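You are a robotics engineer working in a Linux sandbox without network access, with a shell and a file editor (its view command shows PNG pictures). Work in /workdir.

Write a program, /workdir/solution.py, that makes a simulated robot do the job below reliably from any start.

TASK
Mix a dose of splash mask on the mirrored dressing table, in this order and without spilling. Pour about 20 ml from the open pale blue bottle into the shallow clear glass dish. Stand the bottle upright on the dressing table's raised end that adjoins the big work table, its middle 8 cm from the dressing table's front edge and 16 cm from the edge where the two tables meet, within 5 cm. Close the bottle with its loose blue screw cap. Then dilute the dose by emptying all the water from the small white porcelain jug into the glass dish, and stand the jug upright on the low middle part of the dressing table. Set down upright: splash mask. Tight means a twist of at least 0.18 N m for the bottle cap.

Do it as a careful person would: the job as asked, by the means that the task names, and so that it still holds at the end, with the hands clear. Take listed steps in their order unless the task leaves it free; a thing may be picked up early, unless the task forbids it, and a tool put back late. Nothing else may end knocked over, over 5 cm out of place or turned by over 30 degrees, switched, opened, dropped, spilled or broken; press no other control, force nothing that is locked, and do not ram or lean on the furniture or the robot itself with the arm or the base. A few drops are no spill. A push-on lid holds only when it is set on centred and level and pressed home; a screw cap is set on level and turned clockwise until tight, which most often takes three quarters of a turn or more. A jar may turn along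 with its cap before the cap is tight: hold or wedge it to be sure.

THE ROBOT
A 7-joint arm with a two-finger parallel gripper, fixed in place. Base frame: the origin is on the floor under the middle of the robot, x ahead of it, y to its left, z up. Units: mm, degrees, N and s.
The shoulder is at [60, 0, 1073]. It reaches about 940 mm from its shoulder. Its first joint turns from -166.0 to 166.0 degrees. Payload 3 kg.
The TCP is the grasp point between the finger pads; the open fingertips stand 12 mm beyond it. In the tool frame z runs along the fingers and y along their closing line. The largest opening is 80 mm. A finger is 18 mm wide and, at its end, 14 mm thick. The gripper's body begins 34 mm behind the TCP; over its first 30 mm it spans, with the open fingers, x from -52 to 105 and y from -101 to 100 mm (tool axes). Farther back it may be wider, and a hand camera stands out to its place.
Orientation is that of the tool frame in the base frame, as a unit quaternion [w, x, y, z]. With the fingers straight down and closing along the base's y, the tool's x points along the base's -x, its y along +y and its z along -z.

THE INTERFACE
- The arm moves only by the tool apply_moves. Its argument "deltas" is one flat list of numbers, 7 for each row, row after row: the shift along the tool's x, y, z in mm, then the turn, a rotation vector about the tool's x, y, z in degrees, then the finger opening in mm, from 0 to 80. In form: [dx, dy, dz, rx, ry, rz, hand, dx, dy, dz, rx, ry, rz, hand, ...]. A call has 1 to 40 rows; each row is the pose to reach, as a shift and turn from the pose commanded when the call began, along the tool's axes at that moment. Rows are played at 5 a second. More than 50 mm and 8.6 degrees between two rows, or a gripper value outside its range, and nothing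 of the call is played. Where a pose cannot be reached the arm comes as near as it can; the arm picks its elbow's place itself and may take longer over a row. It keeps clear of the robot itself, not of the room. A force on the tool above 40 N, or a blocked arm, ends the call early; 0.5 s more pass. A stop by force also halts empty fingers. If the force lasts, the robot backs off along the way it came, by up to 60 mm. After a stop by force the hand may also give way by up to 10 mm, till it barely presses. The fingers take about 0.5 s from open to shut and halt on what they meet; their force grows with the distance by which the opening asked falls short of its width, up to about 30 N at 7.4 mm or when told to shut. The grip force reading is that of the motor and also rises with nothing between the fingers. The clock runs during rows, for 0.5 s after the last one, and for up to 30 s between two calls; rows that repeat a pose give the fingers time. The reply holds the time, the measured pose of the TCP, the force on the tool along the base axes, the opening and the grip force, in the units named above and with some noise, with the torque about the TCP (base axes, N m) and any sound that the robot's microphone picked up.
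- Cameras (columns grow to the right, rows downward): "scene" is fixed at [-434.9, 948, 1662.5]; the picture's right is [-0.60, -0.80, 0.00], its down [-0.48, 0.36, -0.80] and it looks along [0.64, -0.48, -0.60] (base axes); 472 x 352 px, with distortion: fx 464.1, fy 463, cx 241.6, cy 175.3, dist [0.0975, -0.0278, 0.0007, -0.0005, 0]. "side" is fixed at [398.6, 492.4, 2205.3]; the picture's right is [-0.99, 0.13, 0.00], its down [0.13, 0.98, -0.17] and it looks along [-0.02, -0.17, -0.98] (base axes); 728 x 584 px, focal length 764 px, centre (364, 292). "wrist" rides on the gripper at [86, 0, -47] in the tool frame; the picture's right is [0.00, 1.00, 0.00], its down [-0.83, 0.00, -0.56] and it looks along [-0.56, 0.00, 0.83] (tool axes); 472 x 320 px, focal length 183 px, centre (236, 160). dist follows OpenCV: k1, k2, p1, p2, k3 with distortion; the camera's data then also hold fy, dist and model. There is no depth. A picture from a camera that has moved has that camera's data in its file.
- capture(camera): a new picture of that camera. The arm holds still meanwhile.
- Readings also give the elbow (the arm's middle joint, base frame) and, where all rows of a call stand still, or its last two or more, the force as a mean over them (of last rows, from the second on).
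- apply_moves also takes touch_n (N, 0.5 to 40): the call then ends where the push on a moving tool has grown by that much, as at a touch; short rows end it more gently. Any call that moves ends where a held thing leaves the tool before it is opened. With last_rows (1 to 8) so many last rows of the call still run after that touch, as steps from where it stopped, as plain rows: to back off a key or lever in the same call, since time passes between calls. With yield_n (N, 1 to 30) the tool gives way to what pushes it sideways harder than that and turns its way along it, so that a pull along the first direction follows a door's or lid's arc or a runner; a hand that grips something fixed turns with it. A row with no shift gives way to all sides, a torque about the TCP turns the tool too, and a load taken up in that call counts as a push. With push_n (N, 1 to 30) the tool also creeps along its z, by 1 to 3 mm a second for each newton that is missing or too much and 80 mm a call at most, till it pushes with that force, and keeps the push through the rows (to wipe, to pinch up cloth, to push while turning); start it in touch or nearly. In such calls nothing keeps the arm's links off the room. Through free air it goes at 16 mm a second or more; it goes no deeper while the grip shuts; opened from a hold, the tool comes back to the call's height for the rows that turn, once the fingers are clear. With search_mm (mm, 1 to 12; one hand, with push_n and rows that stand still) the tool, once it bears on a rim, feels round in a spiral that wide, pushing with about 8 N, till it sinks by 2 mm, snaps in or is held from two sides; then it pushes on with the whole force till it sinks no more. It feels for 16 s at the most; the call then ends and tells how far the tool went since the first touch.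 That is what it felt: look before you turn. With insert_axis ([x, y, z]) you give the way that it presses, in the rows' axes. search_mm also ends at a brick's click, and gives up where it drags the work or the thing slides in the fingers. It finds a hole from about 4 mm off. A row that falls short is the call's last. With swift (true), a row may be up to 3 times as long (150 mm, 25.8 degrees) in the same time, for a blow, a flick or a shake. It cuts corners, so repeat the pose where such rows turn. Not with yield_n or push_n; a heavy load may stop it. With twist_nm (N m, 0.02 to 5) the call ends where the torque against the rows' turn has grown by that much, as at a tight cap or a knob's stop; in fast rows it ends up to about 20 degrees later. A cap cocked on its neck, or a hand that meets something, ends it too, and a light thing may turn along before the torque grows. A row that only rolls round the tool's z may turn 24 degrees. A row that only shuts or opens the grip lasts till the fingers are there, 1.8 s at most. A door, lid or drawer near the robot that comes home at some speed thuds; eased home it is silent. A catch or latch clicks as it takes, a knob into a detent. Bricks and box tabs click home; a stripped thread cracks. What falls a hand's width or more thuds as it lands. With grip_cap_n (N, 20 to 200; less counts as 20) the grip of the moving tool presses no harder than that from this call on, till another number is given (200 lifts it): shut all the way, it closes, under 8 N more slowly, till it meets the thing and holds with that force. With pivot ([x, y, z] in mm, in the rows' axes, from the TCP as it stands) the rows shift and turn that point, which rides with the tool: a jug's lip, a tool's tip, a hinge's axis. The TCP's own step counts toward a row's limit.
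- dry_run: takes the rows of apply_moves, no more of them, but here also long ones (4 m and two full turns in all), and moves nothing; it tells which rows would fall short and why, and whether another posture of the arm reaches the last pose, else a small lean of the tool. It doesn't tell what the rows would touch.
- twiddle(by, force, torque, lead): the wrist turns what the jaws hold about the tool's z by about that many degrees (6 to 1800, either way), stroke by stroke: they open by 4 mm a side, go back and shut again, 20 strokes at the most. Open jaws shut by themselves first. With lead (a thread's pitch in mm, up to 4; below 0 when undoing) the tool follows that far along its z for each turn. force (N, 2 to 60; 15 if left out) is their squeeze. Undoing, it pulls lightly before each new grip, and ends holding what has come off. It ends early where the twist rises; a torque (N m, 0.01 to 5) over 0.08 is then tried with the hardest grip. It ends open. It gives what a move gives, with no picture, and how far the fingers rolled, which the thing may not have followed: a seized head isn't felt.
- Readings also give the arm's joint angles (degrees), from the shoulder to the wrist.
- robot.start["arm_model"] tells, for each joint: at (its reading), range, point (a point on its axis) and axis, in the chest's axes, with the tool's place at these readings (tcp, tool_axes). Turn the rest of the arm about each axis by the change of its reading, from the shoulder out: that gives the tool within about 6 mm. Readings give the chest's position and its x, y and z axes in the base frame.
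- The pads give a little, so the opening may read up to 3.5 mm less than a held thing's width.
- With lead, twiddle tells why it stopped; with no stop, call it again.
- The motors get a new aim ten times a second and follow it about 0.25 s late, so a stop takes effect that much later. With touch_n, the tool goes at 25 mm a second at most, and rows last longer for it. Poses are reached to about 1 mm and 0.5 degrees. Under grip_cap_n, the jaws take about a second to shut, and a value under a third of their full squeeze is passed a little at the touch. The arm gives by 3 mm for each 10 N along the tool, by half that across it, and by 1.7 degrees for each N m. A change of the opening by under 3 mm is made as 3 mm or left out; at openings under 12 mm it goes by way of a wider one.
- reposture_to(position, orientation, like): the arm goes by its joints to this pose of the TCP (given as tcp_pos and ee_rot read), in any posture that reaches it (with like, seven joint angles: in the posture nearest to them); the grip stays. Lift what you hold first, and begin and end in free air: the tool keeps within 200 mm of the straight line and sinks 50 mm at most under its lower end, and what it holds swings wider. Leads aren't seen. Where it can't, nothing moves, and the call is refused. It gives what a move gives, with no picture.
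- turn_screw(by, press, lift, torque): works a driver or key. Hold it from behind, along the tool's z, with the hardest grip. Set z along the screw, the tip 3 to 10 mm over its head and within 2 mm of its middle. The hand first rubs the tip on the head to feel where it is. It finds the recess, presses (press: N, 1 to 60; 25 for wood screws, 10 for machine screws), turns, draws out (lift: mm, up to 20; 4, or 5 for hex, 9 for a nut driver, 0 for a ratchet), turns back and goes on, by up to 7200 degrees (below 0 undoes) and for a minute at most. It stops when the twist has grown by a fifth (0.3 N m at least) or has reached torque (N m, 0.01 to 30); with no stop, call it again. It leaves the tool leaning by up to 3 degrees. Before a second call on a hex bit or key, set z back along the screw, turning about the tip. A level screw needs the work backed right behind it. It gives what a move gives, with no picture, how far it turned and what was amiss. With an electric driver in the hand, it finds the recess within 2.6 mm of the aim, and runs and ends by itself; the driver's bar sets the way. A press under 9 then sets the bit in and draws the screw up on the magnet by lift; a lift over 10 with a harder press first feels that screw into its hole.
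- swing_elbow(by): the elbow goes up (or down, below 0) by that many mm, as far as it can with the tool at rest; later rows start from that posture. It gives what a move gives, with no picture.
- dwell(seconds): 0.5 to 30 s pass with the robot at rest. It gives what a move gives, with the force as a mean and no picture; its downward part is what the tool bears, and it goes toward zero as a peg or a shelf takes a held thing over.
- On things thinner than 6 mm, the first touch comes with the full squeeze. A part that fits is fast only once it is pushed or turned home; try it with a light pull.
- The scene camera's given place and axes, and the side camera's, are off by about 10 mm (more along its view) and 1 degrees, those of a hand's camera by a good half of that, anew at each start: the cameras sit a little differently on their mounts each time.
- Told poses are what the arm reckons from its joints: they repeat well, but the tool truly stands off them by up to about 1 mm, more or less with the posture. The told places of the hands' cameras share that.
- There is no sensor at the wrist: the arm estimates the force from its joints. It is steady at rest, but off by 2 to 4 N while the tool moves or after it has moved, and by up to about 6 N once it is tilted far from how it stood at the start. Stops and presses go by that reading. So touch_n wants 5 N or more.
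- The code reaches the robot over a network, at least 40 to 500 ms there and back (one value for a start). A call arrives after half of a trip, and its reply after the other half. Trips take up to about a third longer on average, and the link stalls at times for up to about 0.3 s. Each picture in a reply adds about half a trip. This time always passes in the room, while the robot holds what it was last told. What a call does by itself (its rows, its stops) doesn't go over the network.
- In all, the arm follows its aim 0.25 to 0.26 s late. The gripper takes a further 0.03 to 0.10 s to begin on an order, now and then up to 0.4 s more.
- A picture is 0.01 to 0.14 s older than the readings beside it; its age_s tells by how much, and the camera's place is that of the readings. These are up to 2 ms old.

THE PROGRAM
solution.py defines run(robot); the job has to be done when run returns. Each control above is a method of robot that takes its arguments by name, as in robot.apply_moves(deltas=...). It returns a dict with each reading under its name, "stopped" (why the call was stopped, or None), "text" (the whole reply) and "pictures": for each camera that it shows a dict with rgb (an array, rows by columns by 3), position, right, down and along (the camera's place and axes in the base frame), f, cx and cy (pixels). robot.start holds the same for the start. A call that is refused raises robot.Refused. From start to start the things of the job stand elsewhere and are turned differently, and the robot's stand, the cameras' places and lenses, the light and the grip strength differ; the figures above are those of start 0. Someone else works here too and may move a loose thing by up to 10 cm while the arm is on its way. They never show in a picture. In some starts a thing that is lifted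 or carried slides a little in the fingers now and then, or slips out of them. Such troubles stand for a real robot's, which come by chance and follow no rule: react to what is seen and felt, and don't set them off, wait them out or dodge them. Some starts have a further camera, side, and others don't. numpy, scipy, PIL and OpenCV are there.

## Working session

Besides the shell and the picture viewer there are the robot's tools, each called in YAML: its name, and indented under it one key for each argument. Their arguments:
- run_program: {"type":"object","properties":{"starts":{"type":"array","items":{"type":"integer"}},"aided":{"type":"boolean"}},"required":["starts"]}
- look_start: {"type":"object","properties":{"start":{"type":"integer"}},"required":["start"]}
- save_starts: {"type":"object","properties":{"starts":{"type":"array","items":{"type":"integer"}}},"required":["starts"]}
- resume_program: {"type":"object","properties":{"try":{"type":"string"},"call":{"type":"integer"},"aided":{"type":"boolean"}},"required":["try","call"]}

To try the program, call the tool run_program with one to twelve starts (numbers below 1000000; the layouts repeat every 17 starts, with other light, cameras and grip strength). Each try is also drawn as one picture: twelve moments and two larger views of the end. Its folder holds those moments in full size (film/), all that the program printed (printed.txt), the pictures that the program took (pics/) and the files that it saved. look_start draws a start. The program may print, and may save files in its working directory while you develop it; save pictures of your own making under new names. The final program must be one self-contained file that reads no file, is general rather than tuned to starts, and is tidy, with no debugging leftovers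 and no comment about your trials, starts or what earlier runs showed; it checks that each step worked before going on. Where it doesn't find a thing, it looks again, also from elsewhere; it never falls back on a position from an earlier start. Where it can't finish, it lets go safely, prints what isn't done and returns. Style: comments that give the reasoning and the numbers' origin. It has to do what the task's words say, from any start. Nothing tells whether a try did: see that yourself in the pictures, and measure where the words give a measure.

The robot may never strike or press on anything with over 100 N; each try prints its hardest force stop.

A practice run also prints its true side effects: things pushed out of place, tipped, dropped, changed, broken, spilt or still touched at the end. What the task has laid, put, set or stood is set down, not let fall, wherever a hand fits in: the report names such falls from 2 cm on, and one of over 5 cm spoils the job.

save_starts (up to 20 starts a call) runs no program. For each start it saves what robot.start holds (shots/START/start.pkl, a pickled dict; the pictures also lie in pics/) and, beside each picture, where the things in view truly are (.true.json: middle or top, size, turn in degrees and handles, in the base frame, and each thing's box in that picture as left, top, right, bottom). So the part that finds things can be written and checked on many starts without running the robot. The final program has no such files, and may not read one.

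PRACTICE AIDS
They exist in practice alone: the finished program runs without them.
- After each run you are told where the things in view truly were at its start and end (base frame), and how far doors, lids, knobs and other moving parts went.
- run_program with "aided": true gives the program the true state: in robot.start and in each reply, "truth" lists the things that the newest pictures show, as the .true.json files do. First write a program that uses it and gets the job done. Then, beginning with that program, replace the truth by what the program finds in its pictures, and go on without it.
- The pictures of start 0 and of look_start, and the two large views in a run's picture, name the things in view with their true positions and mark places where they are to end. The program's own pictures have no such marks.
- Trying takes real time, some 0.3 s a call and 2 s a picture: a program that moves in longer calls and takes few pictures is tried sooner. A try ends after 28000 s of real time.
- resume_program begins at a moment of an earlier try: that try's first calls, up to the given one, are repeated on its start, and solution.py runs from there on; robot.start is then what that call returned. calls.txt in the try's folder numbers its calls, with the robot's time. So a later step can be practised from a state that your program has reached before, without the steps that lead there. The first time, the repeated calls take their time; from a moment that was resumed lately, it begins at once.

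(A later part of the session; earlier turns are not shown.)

run_program:
  starts: [2001,2002,2003,2004,2005,2006,2007,2008,2009]
  aided: false

```text
start 2001: the program ran to its end; ended at 569 s after 360 calls; force stops 0; side effects: none; picture: runs/038_start2001/film.png
truly, at the start (base frame, mm): splash mask bottle middle [322.0, 647.0, 867.0], turned -105.0 degrees; crystal dish middle [361.0, 492.0, 770.0], turned -124.0 degrees; dressing table book end top [212.0, 636.0, 800.0], turned -135.0 degrees; small porcelain jug middle [642.0, 184.0, 795.0], turned 137.0 degrees; dressing table top top [594.0, 410.0, 754.0], turned -135.0 degrees; bottle cap middle [170.0, 665.0, 815.0], turned -135.0 degrees; jar lid middle [316.0, 696.0, 829.0], turned -45.0 degrees
truly, at the end (base frame, mm): splash mask bottle middle [234.0, 606.0, 867.0], turned 40.0 degrees; crystal dish middle [361.0, 492.0, 770.0], turned -124.0 degrees; dressing table book end top [212.0, 636.0, 800.0], turned -135.0 degrees; small porcelain jug middle [571.0, 246.0, 795.0], turned -33.0 degrees; dressing table top top [594.0, 410.0, 754.0], turned -135.0 degrees; bottle cap middle [234.0, 606.0, 932.0], turned -32.0 degrees; jar lid middle [316.0, 696.0, 829.0], turned -45.0 degrees; small glass jar middle [316.0, 696.0, 816.0], turned -45.0 degrees; book cover middle [387.0, 797.0, 886.0], turned to -0.0 degrees (shut 0.0, open 175.0); black hardback book middle [387.0, 796.0, 878.0], turned -135.0 degrees; jar lid middle [124.0, 817.0, 839.0], turned -45.0 degrees; green hardback book middle [376.0, 806.0, 852.0], turned -135.0 degrees; gold bead bracelet middle [485.0, 659.0, 839.0], turned -95.0 degrees; clay mask jar middle [124.0, 817.0, 821.0], turned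 -45.0 degrees; beige paperback book middle [376.0, 807.0, 825.0], turned -135.0 degrees; white paperback book middle [371.0, 805.0, 809.0], turned -134.0 degrees
truly, parts that move: dressing table top right drawer slides from 0 (shut) to 273 (open) mm: 0 at the start, 0 to 0 on the way, 0 at the end; floss case lid turns from 0 (shut) to 115 (open) degrees: -0 at the start, -0 to -0 on the way, -0 at the end; book cover turns from 0 (shut) to 175 (open) degrees: -0 at the start, -0 to -0 on the way, -0 at the end; dressing table top left drawer slides from 0 (shut) to 273 (open) mm: 0 at the start, 0 to 0 on the way, 0 at the end; jewelry box top drawer slides from 0 (shut) to 95 (open) mm: 0 at the start, 0 to 0 on the way, 0 at the end; dressing table wide drawer slides from 0 (shut) to 257 (open) mm: 0 at the start, 0 to 0 on the way, 0 at the end
trouble with pouring the dose: the bottle has slid too far in the fingers
poured 20 ml
done

start 2002: the program ran to its end; ended at 542 s after 325 calls; force stops 1, the hardest at 40 N; side effects: none; picture: runs/038_start2002/film.png
truly, at the start (base frame, mm): splash mask bottle middle [393.0, 647.0, 867.0], turned -105.0 degrees; crystal dish middle [414.0, 485.0, 770.0], turned -81.0 degrees; dressing table book end top [283.0, 636.0, 800.0], turned -135.0 degrees; small porcelain jug middle [739.0, 158.0, 795.0], turned 49.0 degrees; dressing table top top [665.0, 410.0, 754.0], turned -135.0 degrees; torn mask sachet middle [541.0, 407.0, 758.0], its own corners [[636.0, 410.0, 757.0], [551.0, 501.0, 757.0], [448.0, 404.0, 760.0], [532.0, 313.0, 759.0]], 100% lying open; used backing paper middle [561.0, 421.0, 763.0], its own corners [[486.0, 406.0, 764.0], [495.0, 417.0, 764.0],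 [589.0, 376.0, 765.0], [580.0, 364.0, 761.0]], 58% lying open
truly, at the end (base frame, mm): splash mask bottle middle [313.0, 605.0, 867.0], turned 40.0 degrees; crystal dish middle [414.0, 485.0, 770.0], turned -81.0 degrees; dressing table book end top [283.0, 636.0, 800.0], turned -135.0 degrees; small porcelain jug middle [652.0, 260.0, 795.0], turned -36.0 degrees; dressing table top top [665.0, 410.0, 754.0], turned -135.0 degrees; bottle cap middle [313.0, 605.0, 932.0], turned -35.0 degrees; jar lid middle [387.0, 695.0, 829.0], turned -45.0 degrees; small glass jar middle [387.0, 695.0, 816.0], turned -45.0 degrees; book cover middle [458.0, 797.0, 886.0], turned to -0.0 degrees (shut 0.0, open 175.0); black hardback book middle [457.0, 796.0, 878.0], turned -135.0 degrees; green hardback book middle [447.0, 806.0, 852.0], turned -135.0 degrees; jar lid middle [194.0, 817.0, 839.0], turned -45.0 degrees; gold bead bracelet middle [556.0, 659.0, 839.0], turned -95.0 degrees; beige paperback book middle [447.0, 807.0, 825.0], turned -136.0 degrees; clay mask jar middle [194.0, 817.0, 821.0], turned -45.0 degrees; white paperback book middle [442.0, 805.0, 809.0], turned -134.0 degrees
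truly, parts that move: dressing table top right drawer slides from 0 (shut) to 273 (open) mm: 0 at the start, 0 to 0 on the way, 0 at the end; floss case lid turns from 0 (shut) to 115 (open) degrees: -0 at the start, -0 to -0 on the way, -0 at the end; book cover turns from 0 (shut) to 175 (open) degrees: -0 at the start, -0 to -0 on the way, -0 at the end; dressing table top left drawer slides from 0 (shut) to 273 (open) mm: 0 at the start, 0 to 0 on the way, 0 at the end; jewelry box top drawer slides from 0 (shut) to 95 (open) mm: 0 at the start, 0 to 0 on the way, 0 at the end; dressing table wide drawer slides from 0 (shut) to 257 (open) mm: 0 at the start, 0 to 0 on the way, 0 at the end; dressing table second right drawer slides from 0 (shut) to 273 (open) mm: 0 at the start, 0 to 0 on the way, 0 at the end
poured 19 ml
done

start 2003: the program ran to its end; ended at 417 s after 298 calls; force stops 0; side effects: none; picture: runs/038_start2003/film.png
truly, at the start (base frame, mm): splash mask bottle middle [651.0, 202.0, 867.0], turned 12.0 degrees; crystal dish middle [537.0, 96.0, 770.0], turned -79.0 degrees; dressing table book end top [550.0, 300.0, 800.0], turned 180.0 degrees; small porcelain jug middle [524.0, -241.0, 795.0], turned -6.0 degrees; dressing table top top [660.0, -130.0, 754.0], turned 180.0 degrees; torn mask sachet middle [570.0, -45.0, 758.0], its own corners [[640.0, -110.0, 757.0], [644.0, 15.0, 757.0], [503.0, 19.0, 760.0], [497.0, -105.0, 759.0]], 100% lying open; used backing paper middle [594.0, -49.0, 763.0], its own corners [[531.0, -7.0, 764.0], [545.0, -5.0, 764.0], [583.0, -101.0, 765.0], [568.0, -103.0, 761.0]], 58% lying open; jar lid middle [649.0, 60.0, 774.0], turned -90.0 degrees; flower stopper middle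 [741.0, -34.0, 851.0], turned -128.0 degrees; black jar middle [649.0, 60.0, 766.0], turned -90.0 degrees; gold beaded ring middle [740.0, 62.0, 837.0], turned 180.0 degrees; purple stone middle [792.0, 67.0, 888.0], turned -156.0 degrees; floss case lid middle [708.0, 17.0, 783.0], turned to -0.0 degrees (shut 0.0, open 115.0); jar lid middle [666.0, 268.0, 829.0], turned -90.0 degrees; gold bead bracelet middle [759.0, 123.0, 839.0], turned -140.0 degrees
truly, at the end (base frame, mm): splash mask bottle middle [548.0, 262.0, 867.0], turned 161.0 degrees; crystal dish middle [537.0, 96.0, 770.0], turned -79.0 degrees; dressing table book end top [550.0, 300.0, 800.0], turned 180.0 degrees; small porcelain jug middle [544.0, -229.0, 795.0], turned -81.0 degrees; dressing table top top [660.0, -130.0, 754.0], turned 180.0 degrees; bottle cap middle [548.0, 262.0, 932.0], turned -79.0 degrees; jar lid middle [666.0, 268.0, 829.0], turned -90.0 degrees; small glass jar middle [666.0, 268.0, 816.0], turned -90.0 degrees; book cover middle [788.0, 289.0, 886.0], turned to -0.0 degrees (shut 0.0, open 175.0); black hardback book middle [786.0, 289.0, 878.0], turned 180.0 degrees; green hardback book middle [786.0, 303.0, 852.0], turned -180.0 degrees; jar lid middle [615.0, 490.0, 839.0], turned -90.0 degrees; gold bead bracelet middle [759.0, 123.0, 839.0], turned -140.0 degrees; beige paperback book middle [787.0, 304.0, 825.0], turned 179.0 degrees; clay mask jar middle [615.0, 490.0, 821.0], turned -90.0 degrees; white paperback book middle [782.0, 306.0, 809.0], turned -179.0 degrees
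truly, parts that move: floss case lid turns from 0 (shut) to 115 (open) degrees: -0 at the start, -0 to -0 on the way, -0 at the end; dressing table top right drawer slides from 0 (shut) to 273 (open) mm: 0 at the start, 0 to 0 on the way, 0 at the end; dressing table wide drawer slides from 0 (shut) to 257 (open) mm: 0 at the start, 0 to 0 on the way, 0 at the end; book cover turns from 0 (shut) to 175 (open) degrees: -0 at the start, -0 to -0 on the way, -0 at the end; dressing table top left drawer slides from 0 (shut) to 273 (open) mm: 0 at the start, 0 to 0 on the way, 0 at the end; jewelry box top drawer slides from 0 (shut) to 95 (open) mm: 0 at the start, 0 to 0 on the way, 0 at the end
poured 21 ml
done

start 2004: the program ran to its end; ended at 558 s after 334 calls; force stops 0; side effects: none; picture: runs/038_start2004/film.png
truly, at the start (base frame, mm): splash mask bottle middle [322.0, 577.0, 867.0], turned -105.0 degrees; crystal dish middle [379.0, 407.0, 770.0], turned 141.0 degrees; dressing table book end top [212.0, 566.0, 800.0], turned -135.0 degrees; small porcelain jug middle [605.0, 167.0, 795.0], turned -135.0 degrees; dressing table top top [594.0, 340.0, 754.0], turned -135.0 degrees; bottle cap middle [170.0, 594.0, 815.0], turned -135.0 degrees; bamboo stirrer middle [21.0, 672.0, 803.0], turned 48.0 degrees
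truly, at the end (base frame, mm): splash mask bottle middle [236.0, 533.0, 867.0], turned 45.0 degrees; crystal dish middle [379.0, 407.0, 770.0], turned 141.0 degrees; dressing table book end top [212.0, 566.0, 800.0], turned -135.0 degrees; small porcelain jug middle [580.0, 188.0, 795.0], turned -37.0 degrees; dressing table top top [594.0, 340.0, 754.0], turned -135.0 degrees; bottle cap middle [236.0, 533.0, 932.0], turned -33.0 degrees; jar lid middle [316.0, 625.0, 829.0], turned -45.0 degrees; small glass jar middle [316.0, 625.0, 816.0], turned -45.0 degrees; book cover middle [387.0, 726.0, 886.0], turned to -0.0 degrees (shut 0.0, open 175.0); black hardback book middle [387.0, 725.0, 878.0], turned -135.0 degrees; green hardback book middle [376.0, 735.0, 852.0], turned -135.0 degrees; jar lid middle [124.0, 746.0, 839.0], turned -45.0 degrees; gold bead bracelet middle [485.0, 588.0, 839.0], turned -95.0 degrees; beige paperback book middle [376.0, 736.0, 825.0], turned -135.0 degrees; clay mask jar middle [124.0, 746.0, 821.0], turned -45.0 degrees; white paperback book middle [371.0, 734.0, 809.0], turned -134.0 degrees
truly, parts that move: dressing table top right drawer slides from 0 (shut) to 273 (open) mm: 0 at the start, 0 to 0 on the way, 0 at the end; floss case lid turns from 0 (shut) to 115 (open) degrees: -0 at the start, -0 to -0 on the way, -0 at the end; book cover turns from 0 (shut) to 175 (open) degrees: -0 at the start, -0 to -0 on the way, -0 at the end; dressing table top left drawer slides from 0 (shut) to 273 (open) mm: 0 at the start, 0 to 0 on the way, 0 at the end; jewelry box top drawer slides from 0 (shut) to 95 (open) mm: 0 at the start, 0 to 0 on the way, 0 at the end; dressing table wide drawer slides from 0 (shut) to 257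 (open) mm: 0 at the start, 0 to 0 on the way, 0 at the end
poured 19 ml
done

start 2005: the program ran to its end; ended at 492 s after 358 calls; force stops 3, the hardest at 40 N; side effects: none; picture: runs/038_start2005/film.png
truly, at the start (base frame, mm): splash mask bottle middle [281.0, 706.0, 867.0], turned 153.0 degrees; crystal dish middle [358.0, 468.0, 770.0], turned 107.0 degrees; dressing table book end top [247.0, 601.0, 800.0], turned -135.0 degrees; small porcelain jug middle [640.0, 202.0, 795.0], turned -135.0 degrees; dressing table top top [629.0, 375.0, 754.0], turned -135.0 degrees; bottle cap middle [205.0, 629.0, 815.0], turned -135.0 degrees; jar lid middle [352.0, 660.0, 829.0], turned -45.0 degrees; small glass jar middle [352.0, 660.0, 816.0], turned -45.0 degrees; jar lid middle [487.0, 502.0, 774.0], turned -45.0 degrees
truly, at the end (base frame, mm): splash mask bottle middle [269.0, 577.0, 867.0], turned -63.0 degrees; crystal dish middle [358.0, 468.0, 770.0], turned 107.0 degrees; dressing table book end top [247.0, 601.0, 800.0], turned -135.0 degrees; small porcelain jug middle [614.0, 224.0, 795.0], turned -32.0 degrees; dressing table top top [629.0, 375.0, 754.0], turned -135.0 degrees; bottle cap middle [269.0, 577.0, 932.0], turned -38.0 degrees; jar lid middle [352.0, 660.0, 829.0], turned -45.0 degrees; small glass jar middle [352.0, 660.0, 816.0], turned -45.0 degrees; book cover middle [423.0, 762.0, 886.0], turned to -0.0 degrees (shut 0.0, open 175.0); black hardback book middle [422.0, 761.0, 878.0], turned -135.0 degrees; jar lid middle [159.0, 781.0, 839.0], turned -45.0 degrees; green hardback book middle [412.0, 770.0, 852.0], turned -135.0 degrees; clay mask jar middle [159.0, 781.0, 821.0],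 turned -45.0 degrees; beige paperback book middle [412.0, 772.0, 825.0], turned -135.0 degrees; gold bead bracelet middle [520.0, 624.0, 839.0], turned -95.0 degrees; white paperback book middle [406.0, 770.0, 809.0], turned -134.0 degrees
truly, parts that move: dressing table top right drawer slides from 0 (shut) to 273 (open) mm: 0 at the start, 0 to 0 on the way, 0 at the end; dressing table wide drawer slides from 0 (shut) to 257 (open) mm: 0 at the start, 0 to 0 on the way, 0 at the end; floss case lid turns from 0 (shut) to 115 (open) degrees: -0 at the start, -0 to -0 on the way, -0 at the end; book cover turns from 0 (shut) to 175 (open) degrees: -0 at the start, -0 to -0 on the way, -0 at the end; dressing table top left drawer slides from 0 (shut) to 273 (open) mm: 0 at the start, 0 to 0 on the way, 0 at the end
poured 19 ml
done

start 2006: the program ran to its end; ended at 478 s after 303 calls; force stops 0; side effects: none; picture: runs/038_start2006/film.png
truly, at the start (base frame, mm): splash mask bottle middle [354.0, 571.0, 867.0], turned 102.0 degrees; crystal dish middle [334.0, 422.0, 770.0], turned 141.0 degrees; dressing table book end top [212.0, 566.0, 800.0], turned -135.0 degrees; small porcelain jug middle [662.0, 83.0, 795.0], turned 124.0 degrees; dressing table top top [594.0, 339.0, 754.0], turned -135.0 degrees; gold beaded ring middle [515.0, 532.0, 837.0], turned -135.0 degrees; purple stone middle [548.0, 572.0, 888.0], turned -111.0 degrees; flower stopper middle [583.0, 465.0, 851.0], turned -83.0 degrees; jar lid middle [451.0, 466.0, 774.0], turned -45.0 degrees; gold bead bracelet middle [485.0, 588.0, 839.0], turned -95.0 degrees; jar lid middle [316.0, 625.0, 829.0], turned -45.0 degrees; black jar middle [451.0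, 466.0, 766.0], turned -45.0 degrees; jewelry box top drawer middle [519.0, 590.0, 837.0], slid to 0.0 (shut 0.0, open 95.0); floss case lid middle [524.0, 477.0, 783.0], turned to -0.0 degrees (shut 0.0, open 115.0); small glass jar middle [316.0, 625.0, 816.0], turned -45.0 degrees; pearl bracelet middle [485.0, 588.0, 805.0], turned -115.0 degrees
truly, at the end (base frame, mm): splash mask bottle middle [237.0, 538.0, 867.0], turned -111.0 degrees; crystal dish middle [334.0, 422.0, 770.0], turned 141.0 degrees; dressing table book end top [212.0, 566.0, 800.0], turned -135.0 degrees; small porcelain jug middle [580.0, 189.0, 795.0], turned -36.0 degrees; dressing table top top [594.0, 339.0, 754.0], turned -135.0 degrees; bottle cap middle [237.0, 538.0, 932.0], turned -32.0 degrees; jar lid middle [316.0, 625.0, 829.0], turned -45.0 degrees; small glass jar middle [316.0, 625.0, 816.0], turned -45.0 degrees; book cover middle [388.0, 726.0, 886.0], turned to -0.0 degrees (shut 0.0, open 175.0); black hardback book middle [387.0, 725.0, 878.0], turned -135.0 degrees; green hardback book middle [377.0, 735.0, 852.0], turned -135.0 degrees; jar lid middle [124.0, 746.0, 839.0], turned -45.0 degrees; gold bead bracelet middle [485.0, 588.0, 839.0], turned -95.0 degrees; beige paperback book middle [376.0, 736.0, 825.0], turned -136.0 degrees; clay mask jar middle [124.0, 746.0, 821.0], turned -45.0 degrees; white paperback book middle [371.0, 734.0, 809.0], turned -134.0 degrees
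truly, parts that move: jewelry box top drawer slides from 0 (shut) to 95 (open) mm: 0 at the start, 0 to 0 on the way, 0 at the end; floss case lid turns from 0 (shut) to 115 (open) degrees: -0 at the start, -0 to -0 on the way, -0 at the end; dressing table top right drawer slides from 0 (shut) to 273 (open) mm: 0 at the start, 0 to 0 on the way, 0 at the end; dressing table wide drawer slides from 0 (shut) to 257 (open) mm: 0 at the start, 0 to 0 on the way, 0 at the end; book cover turns from 0 (shut) to 175 (open) degrees: -0 at the start, -0 to -0 on the way, -0 at the end; dressing table top left drawer slides from 0 (shut) to 273 (open) mm: 0 at the start, 0 to 0 on the way, 0 at the end; dressing table second right drawer slides from 0 (shut) to 273 (open) mm: 0 at the start, 0 to 0 on the way, 0 at the end
poured 19 ml
done

start 2007: the program ran to its end; ended at 456 s after 305 calls; force stops 0; side effects: none; picture: runs/038_start2007/film.png
truly, at the start (base frame, mm): splash mask bottle middle [379.0, 663.0, 867.0], turned -135.0 degrees; crystal dish middle [367.0, 544.0, 770.0], turned -62.0 degrees; dressing table book end top [247.0, 672.0, 800.0], turned -135.0 degrees; small porcelain jug middle [650.0, 233.0, 795.0], turned -114.0 degrees; dressing table top top [629.0, 446.0, 754.0], turned -135.0 degrees; bottle cap middle [205.0, 700.0, 815.0], turned -135.0 degrees
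truly, at the end (base frame, mm): splash mask bottle middle [272.0, 645.0, 867.0], turned 15.0 degrees; crystal dish middle [367.0, 544.0, 770.0], turned -62.0 degrees; dressing table book end top [247.0, 672.0, 800.0], turned -135.0 degrees; small porcelain jug middle [618.0, 296.0, 795.0], turned -35.0 degrees; dressing table top top [629.0, 446.0, 754.0], turned -135.0 degrees; bottle cap middle [272.0, 645.0, 932.0], turned -32.0 degrees; jar lid middle [352.0, 731.0, 829.0], turned -45.0 degrees; small glass jar middle [352.0, 731.0, 816.0], turned -45.0 degrees; book cover middle [423.0, 832.0, 886.0], turned to -0.0 degrees (shut 0.0, open 175.0); black hardback book middle [422.0, 832.0, 878.0], turned -135.0 degrees; green hardback book middle [412.0, 841.0, 852.0], turned -135.0 degrees; jar lid middle [159.0, 852.0, 839.0], turned -45.0 degrees; gold bead bracelet middle [520.0, 694.0, 839.0], turned -95.0 degrees; beige paperback book middle [412.0, 842.0, 825.0], turned -135.0 degrees; clay mask jar middle [159.0, 852.0, 821.0], turned -45.0 degrees; white paperback book middle [406.0, 840.0, 809.0], turned -134.0 degrees
truly, parts that move: dressing table top right drawer slides from 0 (shut) to 273 (open) mm: 0 at the start, 0 to 0 on the way, 0 at the end; dressing table wide drawer slides from 0 (shut) to 257 (open) mm: 0 at the start, 0 to 0 on the way, 0 at the end; floss case lid turns from 0 (shut) to 115 (open) degrees: -0 at the start, -0 to -0 on the way, -0 at the end; book cover turns from 0 (shut) to 175 (open) degrees: -0 at the start, -0 to -0 on the way, -0 at the end; dressing table top left drawer slides from 0 (shut) to 273 (open) mm: 0 at the start, 0 to 0 on the way, 0 at the end; jewelry box top drawer slides from 0 (shut) to 95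 (open) mm: 0 at the start, 0 to 0 on the way, 0 at the end
poured 18 ml
done

start 2008: the program ran to its end; ended at 558 s after 321 calls; force stops 1, the hardest at 41 N; side effects: none; picture: runs/038_start2008/film.png
truly, at the start (base frame, mm): splash mask bottle middle [286.0, 683.0, 867.0], turned -105.0 degrees; crystal dish middle [318.0, 530.0, 770.0], turned -135.0 degrees; dressing table book end top [177.0, 672.0, 800.0], turned -135.0 degrees; small porcelain jug middle [623.0, 188.0, 795.0], turned 161.0 degrees; dressing table top top [559.0, 446.0, 754.0], turned -135.0 degrees; bottle cap middle [134.0, 700.0, 815.0], turned -135.0 degrees; jar lid middle [281.0, 731.0, 829.0], turned -45.0 degrees
truly, at the end (base frame, mm): splash mask bottle middle [200.0, 641.0, 867.0], turned 43.0 degrees; crystal dish middle [318.0, 530.0, 770.0], turned -135.0 degrees; dressing table book end top [177.0, 672.0, 800.0], turned -135.0 degrees; small porcelain jug middle [545.0, 292.0, 795.0], turned -35.0 degrees; dressing table top top [559.0, 446.0, 754.0], turned -135.0 degrees; bottle cap middle [200.0, 641.0, 932.0], turned -34.0 degrees; jar lid middle [281.0, 731.0, 829.0], turned -45.0 degrees; small glass jar middle [281.0, 731.0, 816.0], turned -45.0 degrees; book cover middle [352.0, 832.0, 886.0], turned to -0.0 degrees (shut 0.0, open 175.0); black hardback book middle [351.0, 832.0, 878.0], turned -135.0 degrees; green hardback book middle [341.0, 841.0, 852.0], turned -135.0 degrees; jar lid middle [88.0, 852.0, 839.0], turned -45.0 degrees; gold bead bracelet middle [450.0, 694.0, 839.0], turned -95.0 degrees; beige paperback book middle [341.0, 842.0, 825.0], turned -135.0 degrees; clay mask jar middle [88.0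, 852.0, 821.0], turned -45.0 degrees; white paperback book middle [335.0, 840.0, 809.0], turned -134.0 degrees
truly, parts that move: dressing table top right drawer slides from 0 (shut) to 273 (open) mm: 0 at the start, 0 to 0 on the way, 0 at the end; dressing table wide drawer slides from 0 (shut) to 257 (open) mm: 0 at the start, 0 to 0 on the way, 0 at the end; floss case lid turns from 0 (shut) to 115 (open) degrees: -0 at the start, -0 to -0 on the way, -0 at the end; book cover turns from 0 (shut) to 175 (open) degrees: -0 at the start, -0 to -0 on the way, -0 at the end; dressing table top left drawer slides from 0 (shut) to 273 (open) mm: 0 at the start, 0 to 0 on the way, 0 at the end; jewelry box top drawer slides from 0 (shut) to 95 (open) mm: 0 at the start, 0 to 0 on the way, 0 at the end; dressing table second right drawer slides from 0 (shut) to 273 (open) mm: 0 at the start, 0 to 0 on the way, 0 at the end
poured 20 ml
done

start 2009: the program ran to its end; ended at 512 s after 346 calls; force stops 3, the hardest at 40 N; side effects: none; picture: runs/038_start2009/film.png
truly, at the start (base frame, mm): splash mask bottle middle [385.0, 591.0, 867.0], turned 107.0 degrees; crystal dish middle [402.0, 466.0, 770.0], turned 38.0 degrees; dressing table book end top [247.0, 601.0, 800.0], turned -135.0 degrees; small porcelain jug middle [728.0, 123.0, 795.0], turned 52.0 degrees; dressing table top top [629.0, 375.0, 754.0], turned -135.0 degrees; bottle cap middle [205.0, 629.0, 815.0], turned -135.0 degrees
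truly, at the end (base frame, mm): splash mask bottle middle [278.0, 575.0, 867.0], turned -105.0 degrees; crystal dish middle [402.0, 466.0, 770.0], turned 38.0 degrees; dressing table book end top [247.0, 601.0, 800.0], turned -135.0 degrees; small porcelain jug middle [615.0, 225.0, 795.0], turned -35.0 degrees; dressing table top top [629.0, 375.0, 754.0], turned -135.0 degrees; bottle cap middle [278.0, 575.0, 932.0], turned -40.0 degrees; jar lid middle [352.0, 660.0, 829.0], turned -45.0 degrees; small glass jar middle [352.0, 660.0, 816.0], turned -45.0 degrees; book cover middle [423.0, 762.0, 886.0], turned to -0.0 degrees (shut 0.0, open 175.0); black hardback book middle [422.0, 761.0, 878.0], turned -135.0 degrees; green hardback book middle [412.0, 770.0, 852.0], turned -135.0 degrees; jar lid middle [159.0, 781.0, 839.0], turned -45.0 degrees; gold bead bracelet middle [520.0, 624.0, 839.0], turned -95.0 degrees; beige paperback book middle [412.0, 771.0, 825.0], turned -136.0 degrees; clay mask jar middle [159.0, 781.0, 821.0], turned -45.0 degrees; white paperback book middle [406.0, 769.0, 809.0], turned -134.0 degrees
truly, parts that move: dressing table top right drawer slides from 0 (shut) to 273 (open) mm: 0 at the start, 0 to 0 on the way, 0 at the end; floss case lid turns from 0 (shut) to 115 (open) degrees: -0 at the start, -0 to -0 on the way, -0 at the end; book cover turns from 0 (shut) to 175 (open) degrees: -0 at the start, -0 to -0 on the way, -0 at the end; dressing table top left drawer slides from 0 (shut) to 273 (open) mm: 0 at the start, 0 to 0 on the way, 0 at the end; jewelry box top drawer slides from 0 (shut) to 95 (open) mm: 0 at the start, 0 to 0 on the way, 0 at the end; dressing table wide drawer slides from 0 (shut) to 257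 (open) mm: 0 at the start, 0 to 0 on the way, 0 at the end; dressing table second right drawer slides from 0 (shut) to 273 (open) mm: 0 at the start, 0 to 0 on the way, 0 at the end
poured 20 ml
done
```

View /workdir/runs/038_start2001/film.png

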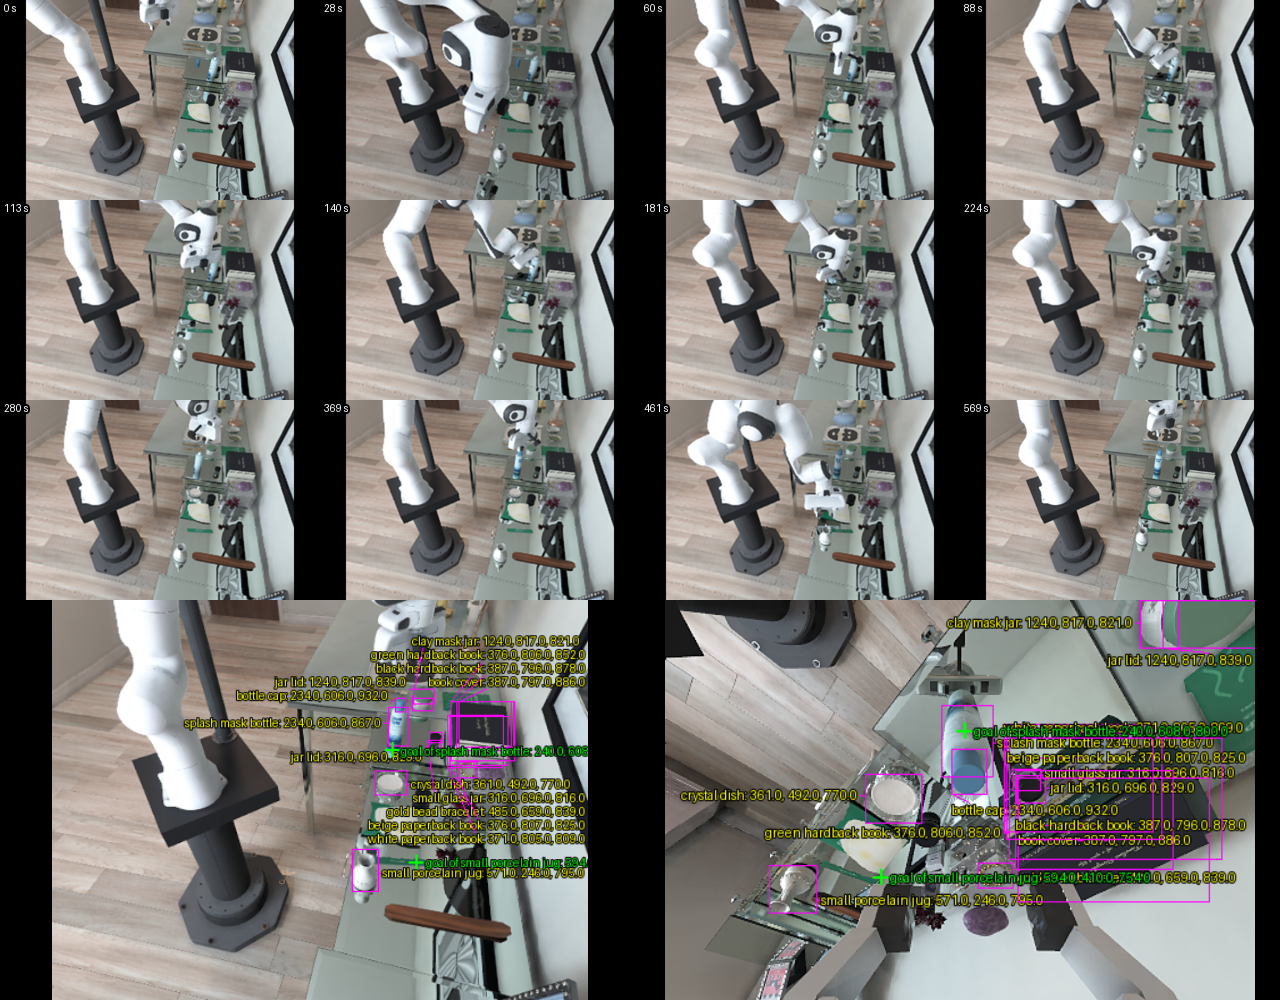

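run_program:
  starts: [2010,2011,2012,2013,2014,2015,2016,2017]
  aided: false

```text
start 2010: the program ran to its end; ended at 565 s after 321 calls; force stops 0; side effects: none; picture: runs/039_start2010/film.png
truly, at the start (base frame, mm): splash mask bottle middle [735.0, 230.0, 867.0], turned -150.0 degrees; crystal dish middle [632.0, 94.0, 770.0], turned -158.0 degrees; dressing table book end top [650.0, 300.0, 800.0], turned 180.0 degrees; small porcelain jug middle [629.0, -320.0, 795.0], turned -108.0 degrees; dressing table top top [760.0, -130.0, 754.0], turned 180.0 degrees
truly, at the end (base frame, mm): splash mask bottle middle [647.0, 260.0, 867.0], turned -4.0 degrees; crystal dish middle [632.0, 94.0, 770.0], turned -158.0 degrees; dressing table book end top [650.0, 300.0, 800.0], turned 180.0 degrees; small porcelain jug middle [643.0, -230.0, 795.0], turned -80.0 degrees; dressing table top top [760.0, -130.0, 754.0], turned 180.0 degrees; bottle cap middle [647.0, 260.0, 932.0], turned -78.0 degrees; jar lid middle [766.0, 268.0, 829.0], turned -90.0 degrees; small glass jar middle [766.0, 268.0, 816.0], turned -90.0 degrees; book cover middle [888.0, 289.0, 886.0], turned to -0.0 degrees (shut 0.0, open 175.0); black hardback book middle [886.0, 289.0, 878.0], turned 180.0 degrees; green hardback book middle [886.0, 303.0, 852.0], turned -180.0 degrees; jar lid middle [715.0, 490.0, 839.0], turned -90.0 degrees; gold bead bracelet middle [859.0, 123.0, 839.0], turned -140.0 degrees; beige paperback book middle [887.0, 304.0, 825.0], turned 179.0 degrees; clay mask jar middle [715.0, 490.0, 821.0], turned -90.0 degrees; white paperback book middle [882.0, 306.0, 809.0], turned -179.0 degrees
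truly, parts that move: dressing table top right drawer slides from 0 (shut) to 273 (open) mm: 0 at the start, 0 to 0 on the way, 0 at the end; dressing table wide drawer slides from 0 (shut) to 257 (open) mm: 0 at the start, 0 to 0 on the way, 0 at the end; floss case lid turns from 0 (shut) to 115 (open) degrees: -0 at the start, -0 to -0 on the way, -0 at the end; book cover turns from 0 (shut) to 175 (open) degrees: -0 at the start, -0 to -0 on the way, -0 at the end; dressing table top left drawer slides from 0 (shut) to 273 (open) mm: 0 at the start, 0 to 0 on the way, 0 at the end; jewelry box top drawer slides from 0 (shut) to 95 (open) mm: 0 at the start, 0 to 0 on the way, 0 at the end
poured 20 ml
done

start 2011: the program ran to its end; ended at 512 s after 340 calls; force stops 0; side effects: splash bottle/cap tipped; picture: runs/039_start2011/film.png
truly, at the start (base frame, mm): splash mask bottle middle [348.0, 716.0, 867.0], turned 55.0 degrees; crystal dish middle [353.0, 566.0, 770.0], turned -135.0 degrees; dressing table book end top [212.0, 707.0, 800.0], turned -135.0 degrees; small porcelain jug middle [685.0, 223.0, 795.0], turned 134.0 degrees; dressing table top top [594.0, 481.0, 754.0], turned -135.0 degrees; torn-off sachet strip middle [580.0, 419.0, 754.0], its own corners [[599.0, 467.0, 754.0], [538.0, 380.0, 754.0], [553.0, 362.0, 754.0], [624.0, 465.0, 754.0]], 100% lying open
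truly, at the end (base frame, mm): splash mask bottle middle [236.0, 677.0, 867.0], turned 37.0 degrees; crystal dish middle [353.0, 566.0, 770.0], turned -135.0 degrees; dressing table book end top [212.0, 707.0, 800.0], turned -135.0 degrees; small porcelain jug middle [685.0, 223.0, 795.0], turned 134.0 degrees; dressing table top top [594.0, 481.0, 754.0], turned -135.0 degrees; jar lid middle [316.0, 766.0, 829.0], turned -45.0 degrees; small glass jar middle [316.0, 766.0, 816.0], turned -45.0 degrees; book cover middle [387.0, 868.0, 886.0], turned to -0.0 degrees (shut 0.0, open 175.0); black hardback book middle [386.0, 867.0, 878.0], turned -135.0 degrees; green hardback book middle [376.0, 877.0, 852.0], turned -135.0 degrees; gold bead bracelet middle [485.0, 730.0, 839.0], turned -95.0 degrees; beige paperback book middle [376.0, 878.0, 825.0], turned -135.0 degrees; white paperback book middle [371.0, 876.0, 809.0], turned -134.0 degrees; purple stone middle [548.0, 714.0, 888.0], turned -111.0 degrees; pearl bracelet middle [485.0, 730.0, 805.0], turned -115.0 degrees; jewelry box top drawer middle [519.0, 732.0, 837.0], slid to 0.0 (shut 0.0, open 95.0)
truly, parts that move: dressing table top right drawer slides from 0 (shut) to 273 (open) mm: 0 at the start, 0 to 0 on the way, 0 at the end; floss case lid turns from 0 (shut) to 115 (open) degrees: -0 at the start, -0 to -0 on the way, -0 at the end; book cover turns from 0 (shut) to 175 (open) degrees: -0 at the start, -0 to -0 on the way, -0 at the end; dressing table top left drawer slides from 0 (shut) to 273 (open) mm: 0 at the start, 0 to 0 on the way, 0 at the end; jewelry box top drawer slides from 0 (shut) to 95 (open) mm: 0 at the start, 0 to 0 on the way, 0 at the end
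poured 19 ml
trouble with putting the cap on: the cap has slid too far in the fingers
trouble with freeing the hand: the arm did not get through: stopped in row 25: the held thing left the tool; the commanded pose is now the measured one
trouble with freeing the hand: the cap has slipped out
trouble with putting the cap on: the cap is not to be found
trouble with putting the cap on: the cap is not to be found
trouble with putting the cap on: the cap is not to be found
not done: putting the cap on, screwing it tight, emptying the jug, standing the jug, the last check

start 2012: the program ran to its end; ended at 638 s after 383 calls; force stops 1, the hardest at 40 N; side effects: none; picture: runs/039_start2012/film.png
truly, at the start (base frame, mm): splash mask bottle middle [247.0, 720.0, 867.0], turned -138.0 degrees; crystal dish middle [354.0, 495.0, 770.0], turned -135.0 degrees; dressing table book end top [212.0, 636.0, 800.0], turned -135.0 degrees; small porcelain jug middle [605.0, 237.0, 795.0], turned -135.0 degrees; dressing table top top [594.0, 410.0, 754.0], turned -135.0 degrees; bottle cap middle [170.0, 665.0, 815.0], turned -135.0 degrees
truly, at the end (base frame, mm): splash mask bottle middle [234.0, 606.0, 867.0], turned 10.0 degrees; crystal dish middle [354.0, 495.0, 770.0], turned -135.0 degrees; dressing table book end top [212.0, 636.0, 800.0], turned -135.0 degrees; small porcelain jug middle [581.0, 258.0, 795.0], turned -37.0 degrees; dressing table top top [594.0, 410.0, 754.0], turned -135.0 degrees; bottle cap middle [234.0, 606.0, 932.0], turned -40.0 degrees; jar lid middle [316.0, 695.0, 829.0], turned -45.0 degrees; small glass jar middle [316.0, 695.0, 816.0], turned -45.0 degrees; book cover middle [388.0, 797.0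, 886.0], turned to -0.0 degrees (shut 0.0, open 175.0); black hardback book middle [387.0, 796.0, 878.0], turned -135.0 degrees; green hardback book middle [377.0, 806.0, 852.0], turned -135.0 degrees; jar lid middle [124.0, 817.0, 839.0], turned -45.0 degrees; gold bead bracelet middle [485.0, 659.0, 839.0], turned -95.0 degrees; beige paperback book middle [376.0, 807.0, 825.0], turned -136.0 degrees; clay mask jar middle [124.0, 817.0, 821.0], turned -45.0 degrees; white paperback book middle [371.0, 805.0, 809.0], turned -134.0 degrees
truly, parts that move: dressing table top right drawer slides from 0 (shut) to 273 (open) mm: 0 at the start, 0 to 0 on the way, 0 at the end; floss case lid turns from 0 (shut) to 115 (open) degrees: -0 at the start, -0 to -0 on the way, -0 at the end; book cover turns from 0 (shut) to 175 (open) degrees: -0 at the start, -0 to -0 on the way, -0 at the end; dressing table top left drawer slides from 0 (shut) to 273 (open) mm: 0 at the start, 0 to 0 on the way, 0 at the end; jewelry box top drawer slides from 0 (shut) to 95 (open) mm: 0 at the start, 0 to 0 on the way, 0 at the end; dressing table wide drawer slides from 0 (shut) to 257 (open) mm: 0 at the start, 0 to 0 on the way, 0 at the end
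trouble with pouring the dose: the bottle has slid too far in the fingers
poured 20 ml
trouble with putting the cap on: the cap has slid too far in the fingers
done

start 2013: the program ran to its end; ended at 467 s after 337 calls; force stops 1, the hardest at 40 N; side effects: none; picture: runs/039_start2013/film.png
truly, at the start (base frame, mm): splash mask bottle middle [217.0, 749.0, 867.0], turned 121.0 degrees; crystal dish middle [300.0, 545.0, 770.0], turned 123.0 degrees; dressing table book end top [177.0, 672.0, 800.0], turned -135.0 degrees; small porcelain jug middle [580.0, 245.0, 795.0], turned -41.0 degrees; dressing table top top [559.0, 446.0, 754.0], turned -135.0 degrees; flower stopper middle [548.0, 571.0, 851.0], turned -83.0 degrees; used backing paper middle [454.0, 457.0, 763.0], its own corners [[380.0, 441.0, 764.0], [389.0, 453.0, 764.0], [483.0, 412.0, 765.0], [474.0, 400.0, 761.0]], 58% lying open; torn mask sachet middle [435.0, 442.0, 758.0], its own corners [[530.0, 446.0, 757.0], [445.0, 537.0, 757.0], [342.0, 440.0, 760.0], [426.0, 349.0, 759.0]], 100% lying open; torn-off sachet strip middle [545.0, 384.0, 754.0], its own corners [[564.0, 432.0, 754.0], [502.0, 345.0, 754.0], [517.0, 327.0, 754.0], [589.0, 429.0, 754.0]], 100% lying open; jar lid middle [416.0, 573.0, 774.0], turned -45.0 degrees; gold beaded ring middle [479.0, 638.0, 837.0], turned -135.0 degrees; floss case lid middle [489.0, 583.0, 783.0], turned to -0.0 degrees (shut 0.0, open 115.0); perfume bottle middle [549.0, 574.0, 795.0], turned -83.0 degrees; purple stone middle [512.0, 678.0, 888.0], turned -111.0 degrees; black jar middle [416.0, 573.0, 766.0], turned -45.0 degrees; dental floss case middle [489.0, 583.0, 767.0], turned -67.0 degrees
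truly, at the end (base frame, mm): splash mask bottle middle [202.0, 642.0, 867.0], turned -92.0 degrees; crystal dish middle [300.0, 545.0, 770.0], turned 123.0 degrees; dressing table book end top [177.0, 672.0, 800.0], turned -135.0 degrees; small porcelain jug middle [547.0, 295.0, 795.0], turned -36.0 degrees; dressing table top top [559.0, 446.0, 754.0], turned -135.0 degrees; bottle cap middle [202.0, 642.0, 932.0], turned -33.0 degrees; jar lid middle [281.0, 731.0, 829.0], turned -45.0 degrees; small glass jar middle [281.0, 731.0, 816.0], turned -45.0 degrees; book cover middle [352.0, 832.0, 886.0], turned to -0.0 degrees (shut 0.0, open 175.0); black hardback book middle [351.0, 832.0, 878.0], turned -135.0 degrees; green hardback book middle [341.0, 841.0, 852.0], turned -135.0 degrees; jar lid middle [88.0, 852.0, 839.0], turned -45.0 degrees; gold bead bracelet middle [450.0, 694.0, 839.0], turned -95.0 degrees; beige paperback book middle [341.0, 842.0, 825.0], turned -135.0 degrees; clay mask jar middle [88.0, 852.0, 821.0], turned -45.0 degrees; white paperback book middle [335.0, 840.0, 809.0], turned -134.0 degrees
truly, parts that move: floss case lid turns from 0 (shut) to 115 (open) degrees: -0 at the start, -0 to -0 on the way, -0 at the end; dressing table top right drawer slides from 0 (shut) to 273 (open) mm: 0 at the start, 0 to 0 on the way, 0 at the end; jewelry box top drawer slides from 0 (shut) to 95 (open) mm: 0 at the start, 0 to 0 on the way, 0 at the end; book cover turns from 0 (shut) to 175 (open) degrees: -0 at the start, -0 to -0 on the way, -0 at the end; dressing table top left drawer slides from 0 (shut) to 273 (open) mm: 0 at the start, 0 to 0 on the way, 0 at the end; dressing table wide drawer slides from 0 (shut) to 257 (open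) mm: 0 at the start, 0 to 0 on the way, 0 at the end
poured 18 ml
done

start 2014: the program ran to its end; ended at 599 s after 421 calls; force stops 9, the hardest at 40 N; side effects: none; picture: runs/039_start2014/film.png
truly, at the start (base frame, mm): splash mask bottle middle [685.0, 230.0, 867.0], turned -150.0 degrees; crystal dish middle [605.0, 72.0, 770.0], turned -92.0 degrees; dressing table book end top [600.0, 300.0, 800.0], turned 180.0 degrees; small porcelain jug middle [684.0, -393.0, 795.0], turned 39.0 degrees; dressing table top top [710.0, -130.0, 754.0], turned 180.0 degrees; bottle cap middle [590.0, 350.0, 815.0], turned 180.0 degrees; bamboo stirrer middle [541.0, 510.0, 803.0], turned 3.0 degrees; jar lid middle [665.0, 490.0, 839.0], turned -90.0 degrees; jar lid middle [716.0, 268.0, 829.0], turned -90.0 degrees; small glass jar middle [716.0, 268.0, 816.0], turned -90.0 degrees; mask brush middle [530.0, 565.0, 804.0], turned -4.0 degrees; clay mask jar middle [665.0, 490.0, 821.0], turned -90.0 degrees
truly, at the end (base frame, mm): splash mask bottle middle [599.0, 261.0, 867.0], turned -20.0 degrees; crystal dish middle [605.0, 72.0, 770.0], turned -92.0 degrees; dressing table book end top [600.0, 300.0, 800.0], turned 180.0 degrees; small porcelain jug middle [594.0, -232.0, 795.0], turned -82.0 degrees; dressing table top top [710.0, -130.0, 754.0], turned 180.0 degrees; bottle cap middle [599.0, 261.0, 932.0], turned -99.0 degrees; jar lid middle [716.0, 268.0, 829.0], turned -90.0 degrees; small glass jar middle [716.0, 268.0, 816.0], turned -90.0 degrees; book cover middle [838.0, 289.0, 886.0], turned to -0.0 degrees (shut 0.0, open 175.0); black hardback book middle [836.0, 289.0, 878.0], turned 180.0 degrees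; green hardback book middle [836.0, 303.0, 852.0], turned -180.0 degrees; jar lid middle [665.0, 490.0, 839.0], turned -90.0 degrees; gold bead bracelet middle [809.0, 123.0, 839.0], turned -140.0 degrees; beige paperback book middle [837.0, 304.0, 825.0], turned 179.0 degrees; clay mask jar middle [665.0, 490.0, 821.0], turned -90.0 degrees; white paperback book middle [832.0, 306.0, 809.0], turned -179.0 degrees
truly, parts that move: dressing table top right drawer slides from 0 (shut) to 273 (open) mm: 0 at the start, 0 to 0 on the way, 0 at the end; dressing table wide drawer slides from 0 (shut) to 257 (open) mm: 0 at the start, 0 to 0 on the way, 0 at the end; floss case lid turns from 0 (shut) to 115 (open) degrees: -0 at the start, -0 to -0 on the way, -0 at the end; book cover turns from 0 (shut) to 175 (open) degrees: -0 at the start, -0 to -0 on the way, -0 at the end; dressing table top left drawer slides from 0 (shut) to 273 (open) mm: 0 at the start, 0 to 0 on the way, 0 at the end; jewelry box top drawer slides from 0 (shut) to 95 (open) mm: 0 at the start, 0 to 0 on the way, 0 at the end
poured 19 ml
done

start 2015: the program ran to its end; ended at 462 s after 329 calls; force stops 2, the hardest at 42 N; side effects: none; picture: runs/039_start2015/film.png
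truly, at the start (base frame, mm): splash mask bottle middle [235.0, 727.0, 867.0], turned -136.0 degrees; crystal dish middle [354.0, 495.0, 770.0], turned -135.0 degrees; dressing table book end top [212.0, 636.0, 800.0], turned -135.0 degrees; small porcelain jug middle [609.0, 215.0, 795.0], turned 128.0 degrees; dressing table top top [594.0, 410.0, 754.0], turned -135.0 degrees; bottle cap middle [170.0, 665.0, 815.0], turned -135.0 degrees; bamboo stirrer middle [22.0, 743.0, 803.0], turned 48.0 degrees; mask brush middle [-25.0, 774.0, 804.0], turned 41.0 degrees
truly, at the end (base frame, mm): splash mask bottle middle [236.0, 605.0, 867.0], turned 11.0 degrees; crystal dish middle [354.0, 495.0, 770.0], turned -135.0 degrees; dressing table book end top [212.0, 636.0, 800.0], turned -135.0 degrees; small porcelain jug middle [580.0, 258.0, 795.0], turned -34.0 degrees; dressing table top top [594.0, 410.0, 754.0], turned -135.0 degrees; bottle cap middle [236.0, 605.0, 932.0], turned -38.0 degrees; jar lid middle [316.0, 695.0, 829.0], turned -45.0 degrees; small glass jar middle [316.0, 695.0, 816.0], turned -45.0 degrees; book cover middle [388.0, 797.0, 886.0], turned to -0.0 degrees (shut 0.0, open 175.0); black hardback book middle [387.0, 796.0, 878.0], turned -135.0 degrees; green hardback book middle [377.0, 806.0, 852.0], turned -135.0 degrees; jar lid middle [124.0, 817.0, 839.0], turned -45.0 degrees; gold bead bracelet middle [485.0, 659.0, 839.0], turned -95.0 degrees; beige paperback book middle [376.0, 807.0, 825.0], turned -136.0 degrees; clay mask jar middle [124.0, 817.0, 821.0], turned -45.0 degrees; white paperback book middle [371.0, 805.0, 809.0], turned -134.0 degrees
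truly, parts that move: dressing table top right drawer slides from 0 (shut) to 273 (open) mm: 0 at the start, 0 to 0 on the way, 0 at the end; dressing table wide drawer slides from 0 (shut) to 257 (open) mm: 0 at the start, 0 to 0 on the way, 0 at the end; floss case lid turns from 0 (shut) to 115 (open) degrees: -0 at the start, -0 to -0 on the way, -0 at the end; book cover turns from 0 (shut) to 175 (open) degrees: -0 at the start, -0 to -0 on the way, -0 at the end; dressing table top left drawer slides from 0 (shut) to 273 (open) mm: 0 at the start, 0 to 0 on the way, 0 at the end; jewelry box top drawer slides from 0 (shut) to 95 (open) mm: 0 at the start, 0 to 0 on the way, 0 at the end
poured 21 ml
done

start 2016: the program ran to its end; ended at 522 s after 306 calls; force stops 0; side effects: none; picture: runs/039_start2016/film.png
truly, at the start (base frame, mm): splash mask bottle middle [322.0, 647.0, 867.0], turned -105.0 degrees; crystal dish middle [354.0, 495.0, 770.0], turned -135.0 degrees; dressing table book end top [212.0, 636.0, 800.0], turned -135.0 degrees; small porcelain jug middle [611.0, 214.0, 795.0], turned 140.0 degrees; dressing table top top [594.0, 410.0, 754.0], turned -135.0 degrees; bottle cap middle [170.0, 665.0, 815.0], turned -135.0 degrees
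truly, at the end (base frame, mm): splash mask bottle middle [235.0, 608.0, 867.0], turned 45.0 degrees; crystal dish middle [354.0, 495.0, 770.0], turned -135.0 degrees; dressing table book end top [212.0, 636.0, 800.0], turned -135.0 degrees; small porcelain jug middle [578.0, 260.0, 795.0], turned -35.0 degrees; dressing table top top [594.0, 410.0, 754.0], turned -135.0 degrees; bottle cap middle [235.0, 608.0, 932.0], turned -33.0 degrees; jar lid middle [316.0, 695.0, 829.0], turned -45.0 degrees; small glass jar middle [316.0, 695.0, 816.0], turned -45.0 degrees; book cover middle [388.0, 797.0, 886.0], turned to -0.0 degrees (shut 0.0, open 175.0); black hardback book middle [387.0, 796.0, 878.0], turned -135.0 degrees; green hardback book middle [377.0, 806.0, 852.0], turned -135.0 degrees; jar lid middle [124.0, 817.0, 839.0], turned -45.0 degrees; gold bead bracelet middle [485.0, 659.0, 839.0], turned -95.0 degrees; beige paperback book middle [376.0, 807.0, 825.0], turned -136.0 degrees; clay mask jar middle [124.0, 817.0, 821.0], turned -45.0 degrees; white paperback book middle [371.0, 805.0, 809.0], turned -134.0 degrees
truly, parts that move: dressing table top right drawer slides from 0 (shut) to 273 (open) mm: 0 at the start, 0 to 0 on the way, 0 at the end; dressing table wide drawer slides from 0 (shut) to 257 (open) mm: 0 at the start, 0 to 0 on the way, 0 at the end; floss case lid turns from 0 (shut) to 115 (open) degrees: -0 at the start, -0 to -0 on the way, -0 at the end; book cover turns from 0 (shut) to 175 (open) degrees: -0 at the start, -0 to -0 on the way, -0 at the end; dressing table top left drawer slides from 0 (shut) to 273 (open) mm: 0 at the start, 0 to 0 on the way, 0 at the end; jewelry box top drawer slides from 0 (shut) to 95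 (open) mm: 0 at the start, 0 to 0 on the way, 0 at the end
poured 20 ml
done

start 2017: the program ran to its end; ended at 482 s after 297 calls; force stops 0; side effects: none; picture: runs/039_start2017/film.png
truly, at the start (base frame, mm): splash mask bottle middle [357.0, 683.0, 867.0], turned -105.0 degrees; crystal dish middle [384.0, 514.0, 770.0], turned 60.0 degrees; dressing table book end top [247.0, 672.0, 800.0], turned -135.0 degrees; small porcelain jug middle [689.0, 374.0, 795.0], turned 58.0 degrees; dressing table top top [629.0, 445.0, 754.0], turned -135.0 degrees
truly, at the end (base frame, mm): splash mask bottle middle [271.0, 643.0, 867.0], turned 45.0 degrees; crystal dish middle [384.0, 514.0, 770.0], turned 60.0 degrees; dressing table book end top [247.0, 672.0, 800.0], turned -135.0 degrees; small porcelain jug middle [616.0, 295.0, 795.0], turned -36.0 degrees; dressing table top top [629.0, 445.0, 754.0], turned -135.0 degrees; bottle cap middle [271.0, 643.0, 932.0], turned -32.0 degrees; jar lid middle [352.0, 731.0, 829.0], turned -45.0 degrees; small glass jar middle [352.0, 731.0, 816.0], turned -45.0 degrees; book cover middle [423.0, 832.0, 886.0], turned to -0.0 degrees (shut 0.0, open 175.0); black hardback book middle [422.0, 831.0, 878.0], turned -135.0 degrees; green hardback book middle [412.0, 841.0, 852.0], turned -135.0 degrees; jar lid middle [159.0, 852.0, 839.0], turned -45.0 degrees; gold bead bracelet middle [520.0, 694.0, 839.0], turned -95.0 degrees; beige paperback book middle [412.0, 842.0, 825.0], turned -136.0 degrees; clay mask jar middle [159.0, 852.0, 821.0], turned -45.0 degrees; white paperback book middle [406.0, 840.0, 809.0], turned -134.0 degrees
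truly, parts that move: dressing table top right drawer slides from 0 (shut) to 273 (open) mm: 0 at the start, 0 to 0 on the way, 0 at the end; floss case lid turns from 0 (shut) to 115 (open) degrees: -0 at the start, -0 to -0 on the way, -0 at the end; book cover turns from 0 (shut) to 175 (open) degrees: -0 at the start, -0 to -0 on the way, -0 at the end; dressing table top left drawer slides from 0 (shut) to 273 (open) mm: 0 at the start, 0 to 0 on the way, 0 at the end; jewelry box top drawer slides from 0 (shut) to 95 (open) mm: 0 at the start, 0 to 0 on the way, 0 at the end; dressing table wide drawer slides from 0 (shut) to 257 (open) mm: 0 at the start, 0 to 0 on the way, 0 at the end
poured 20 ml
done
```

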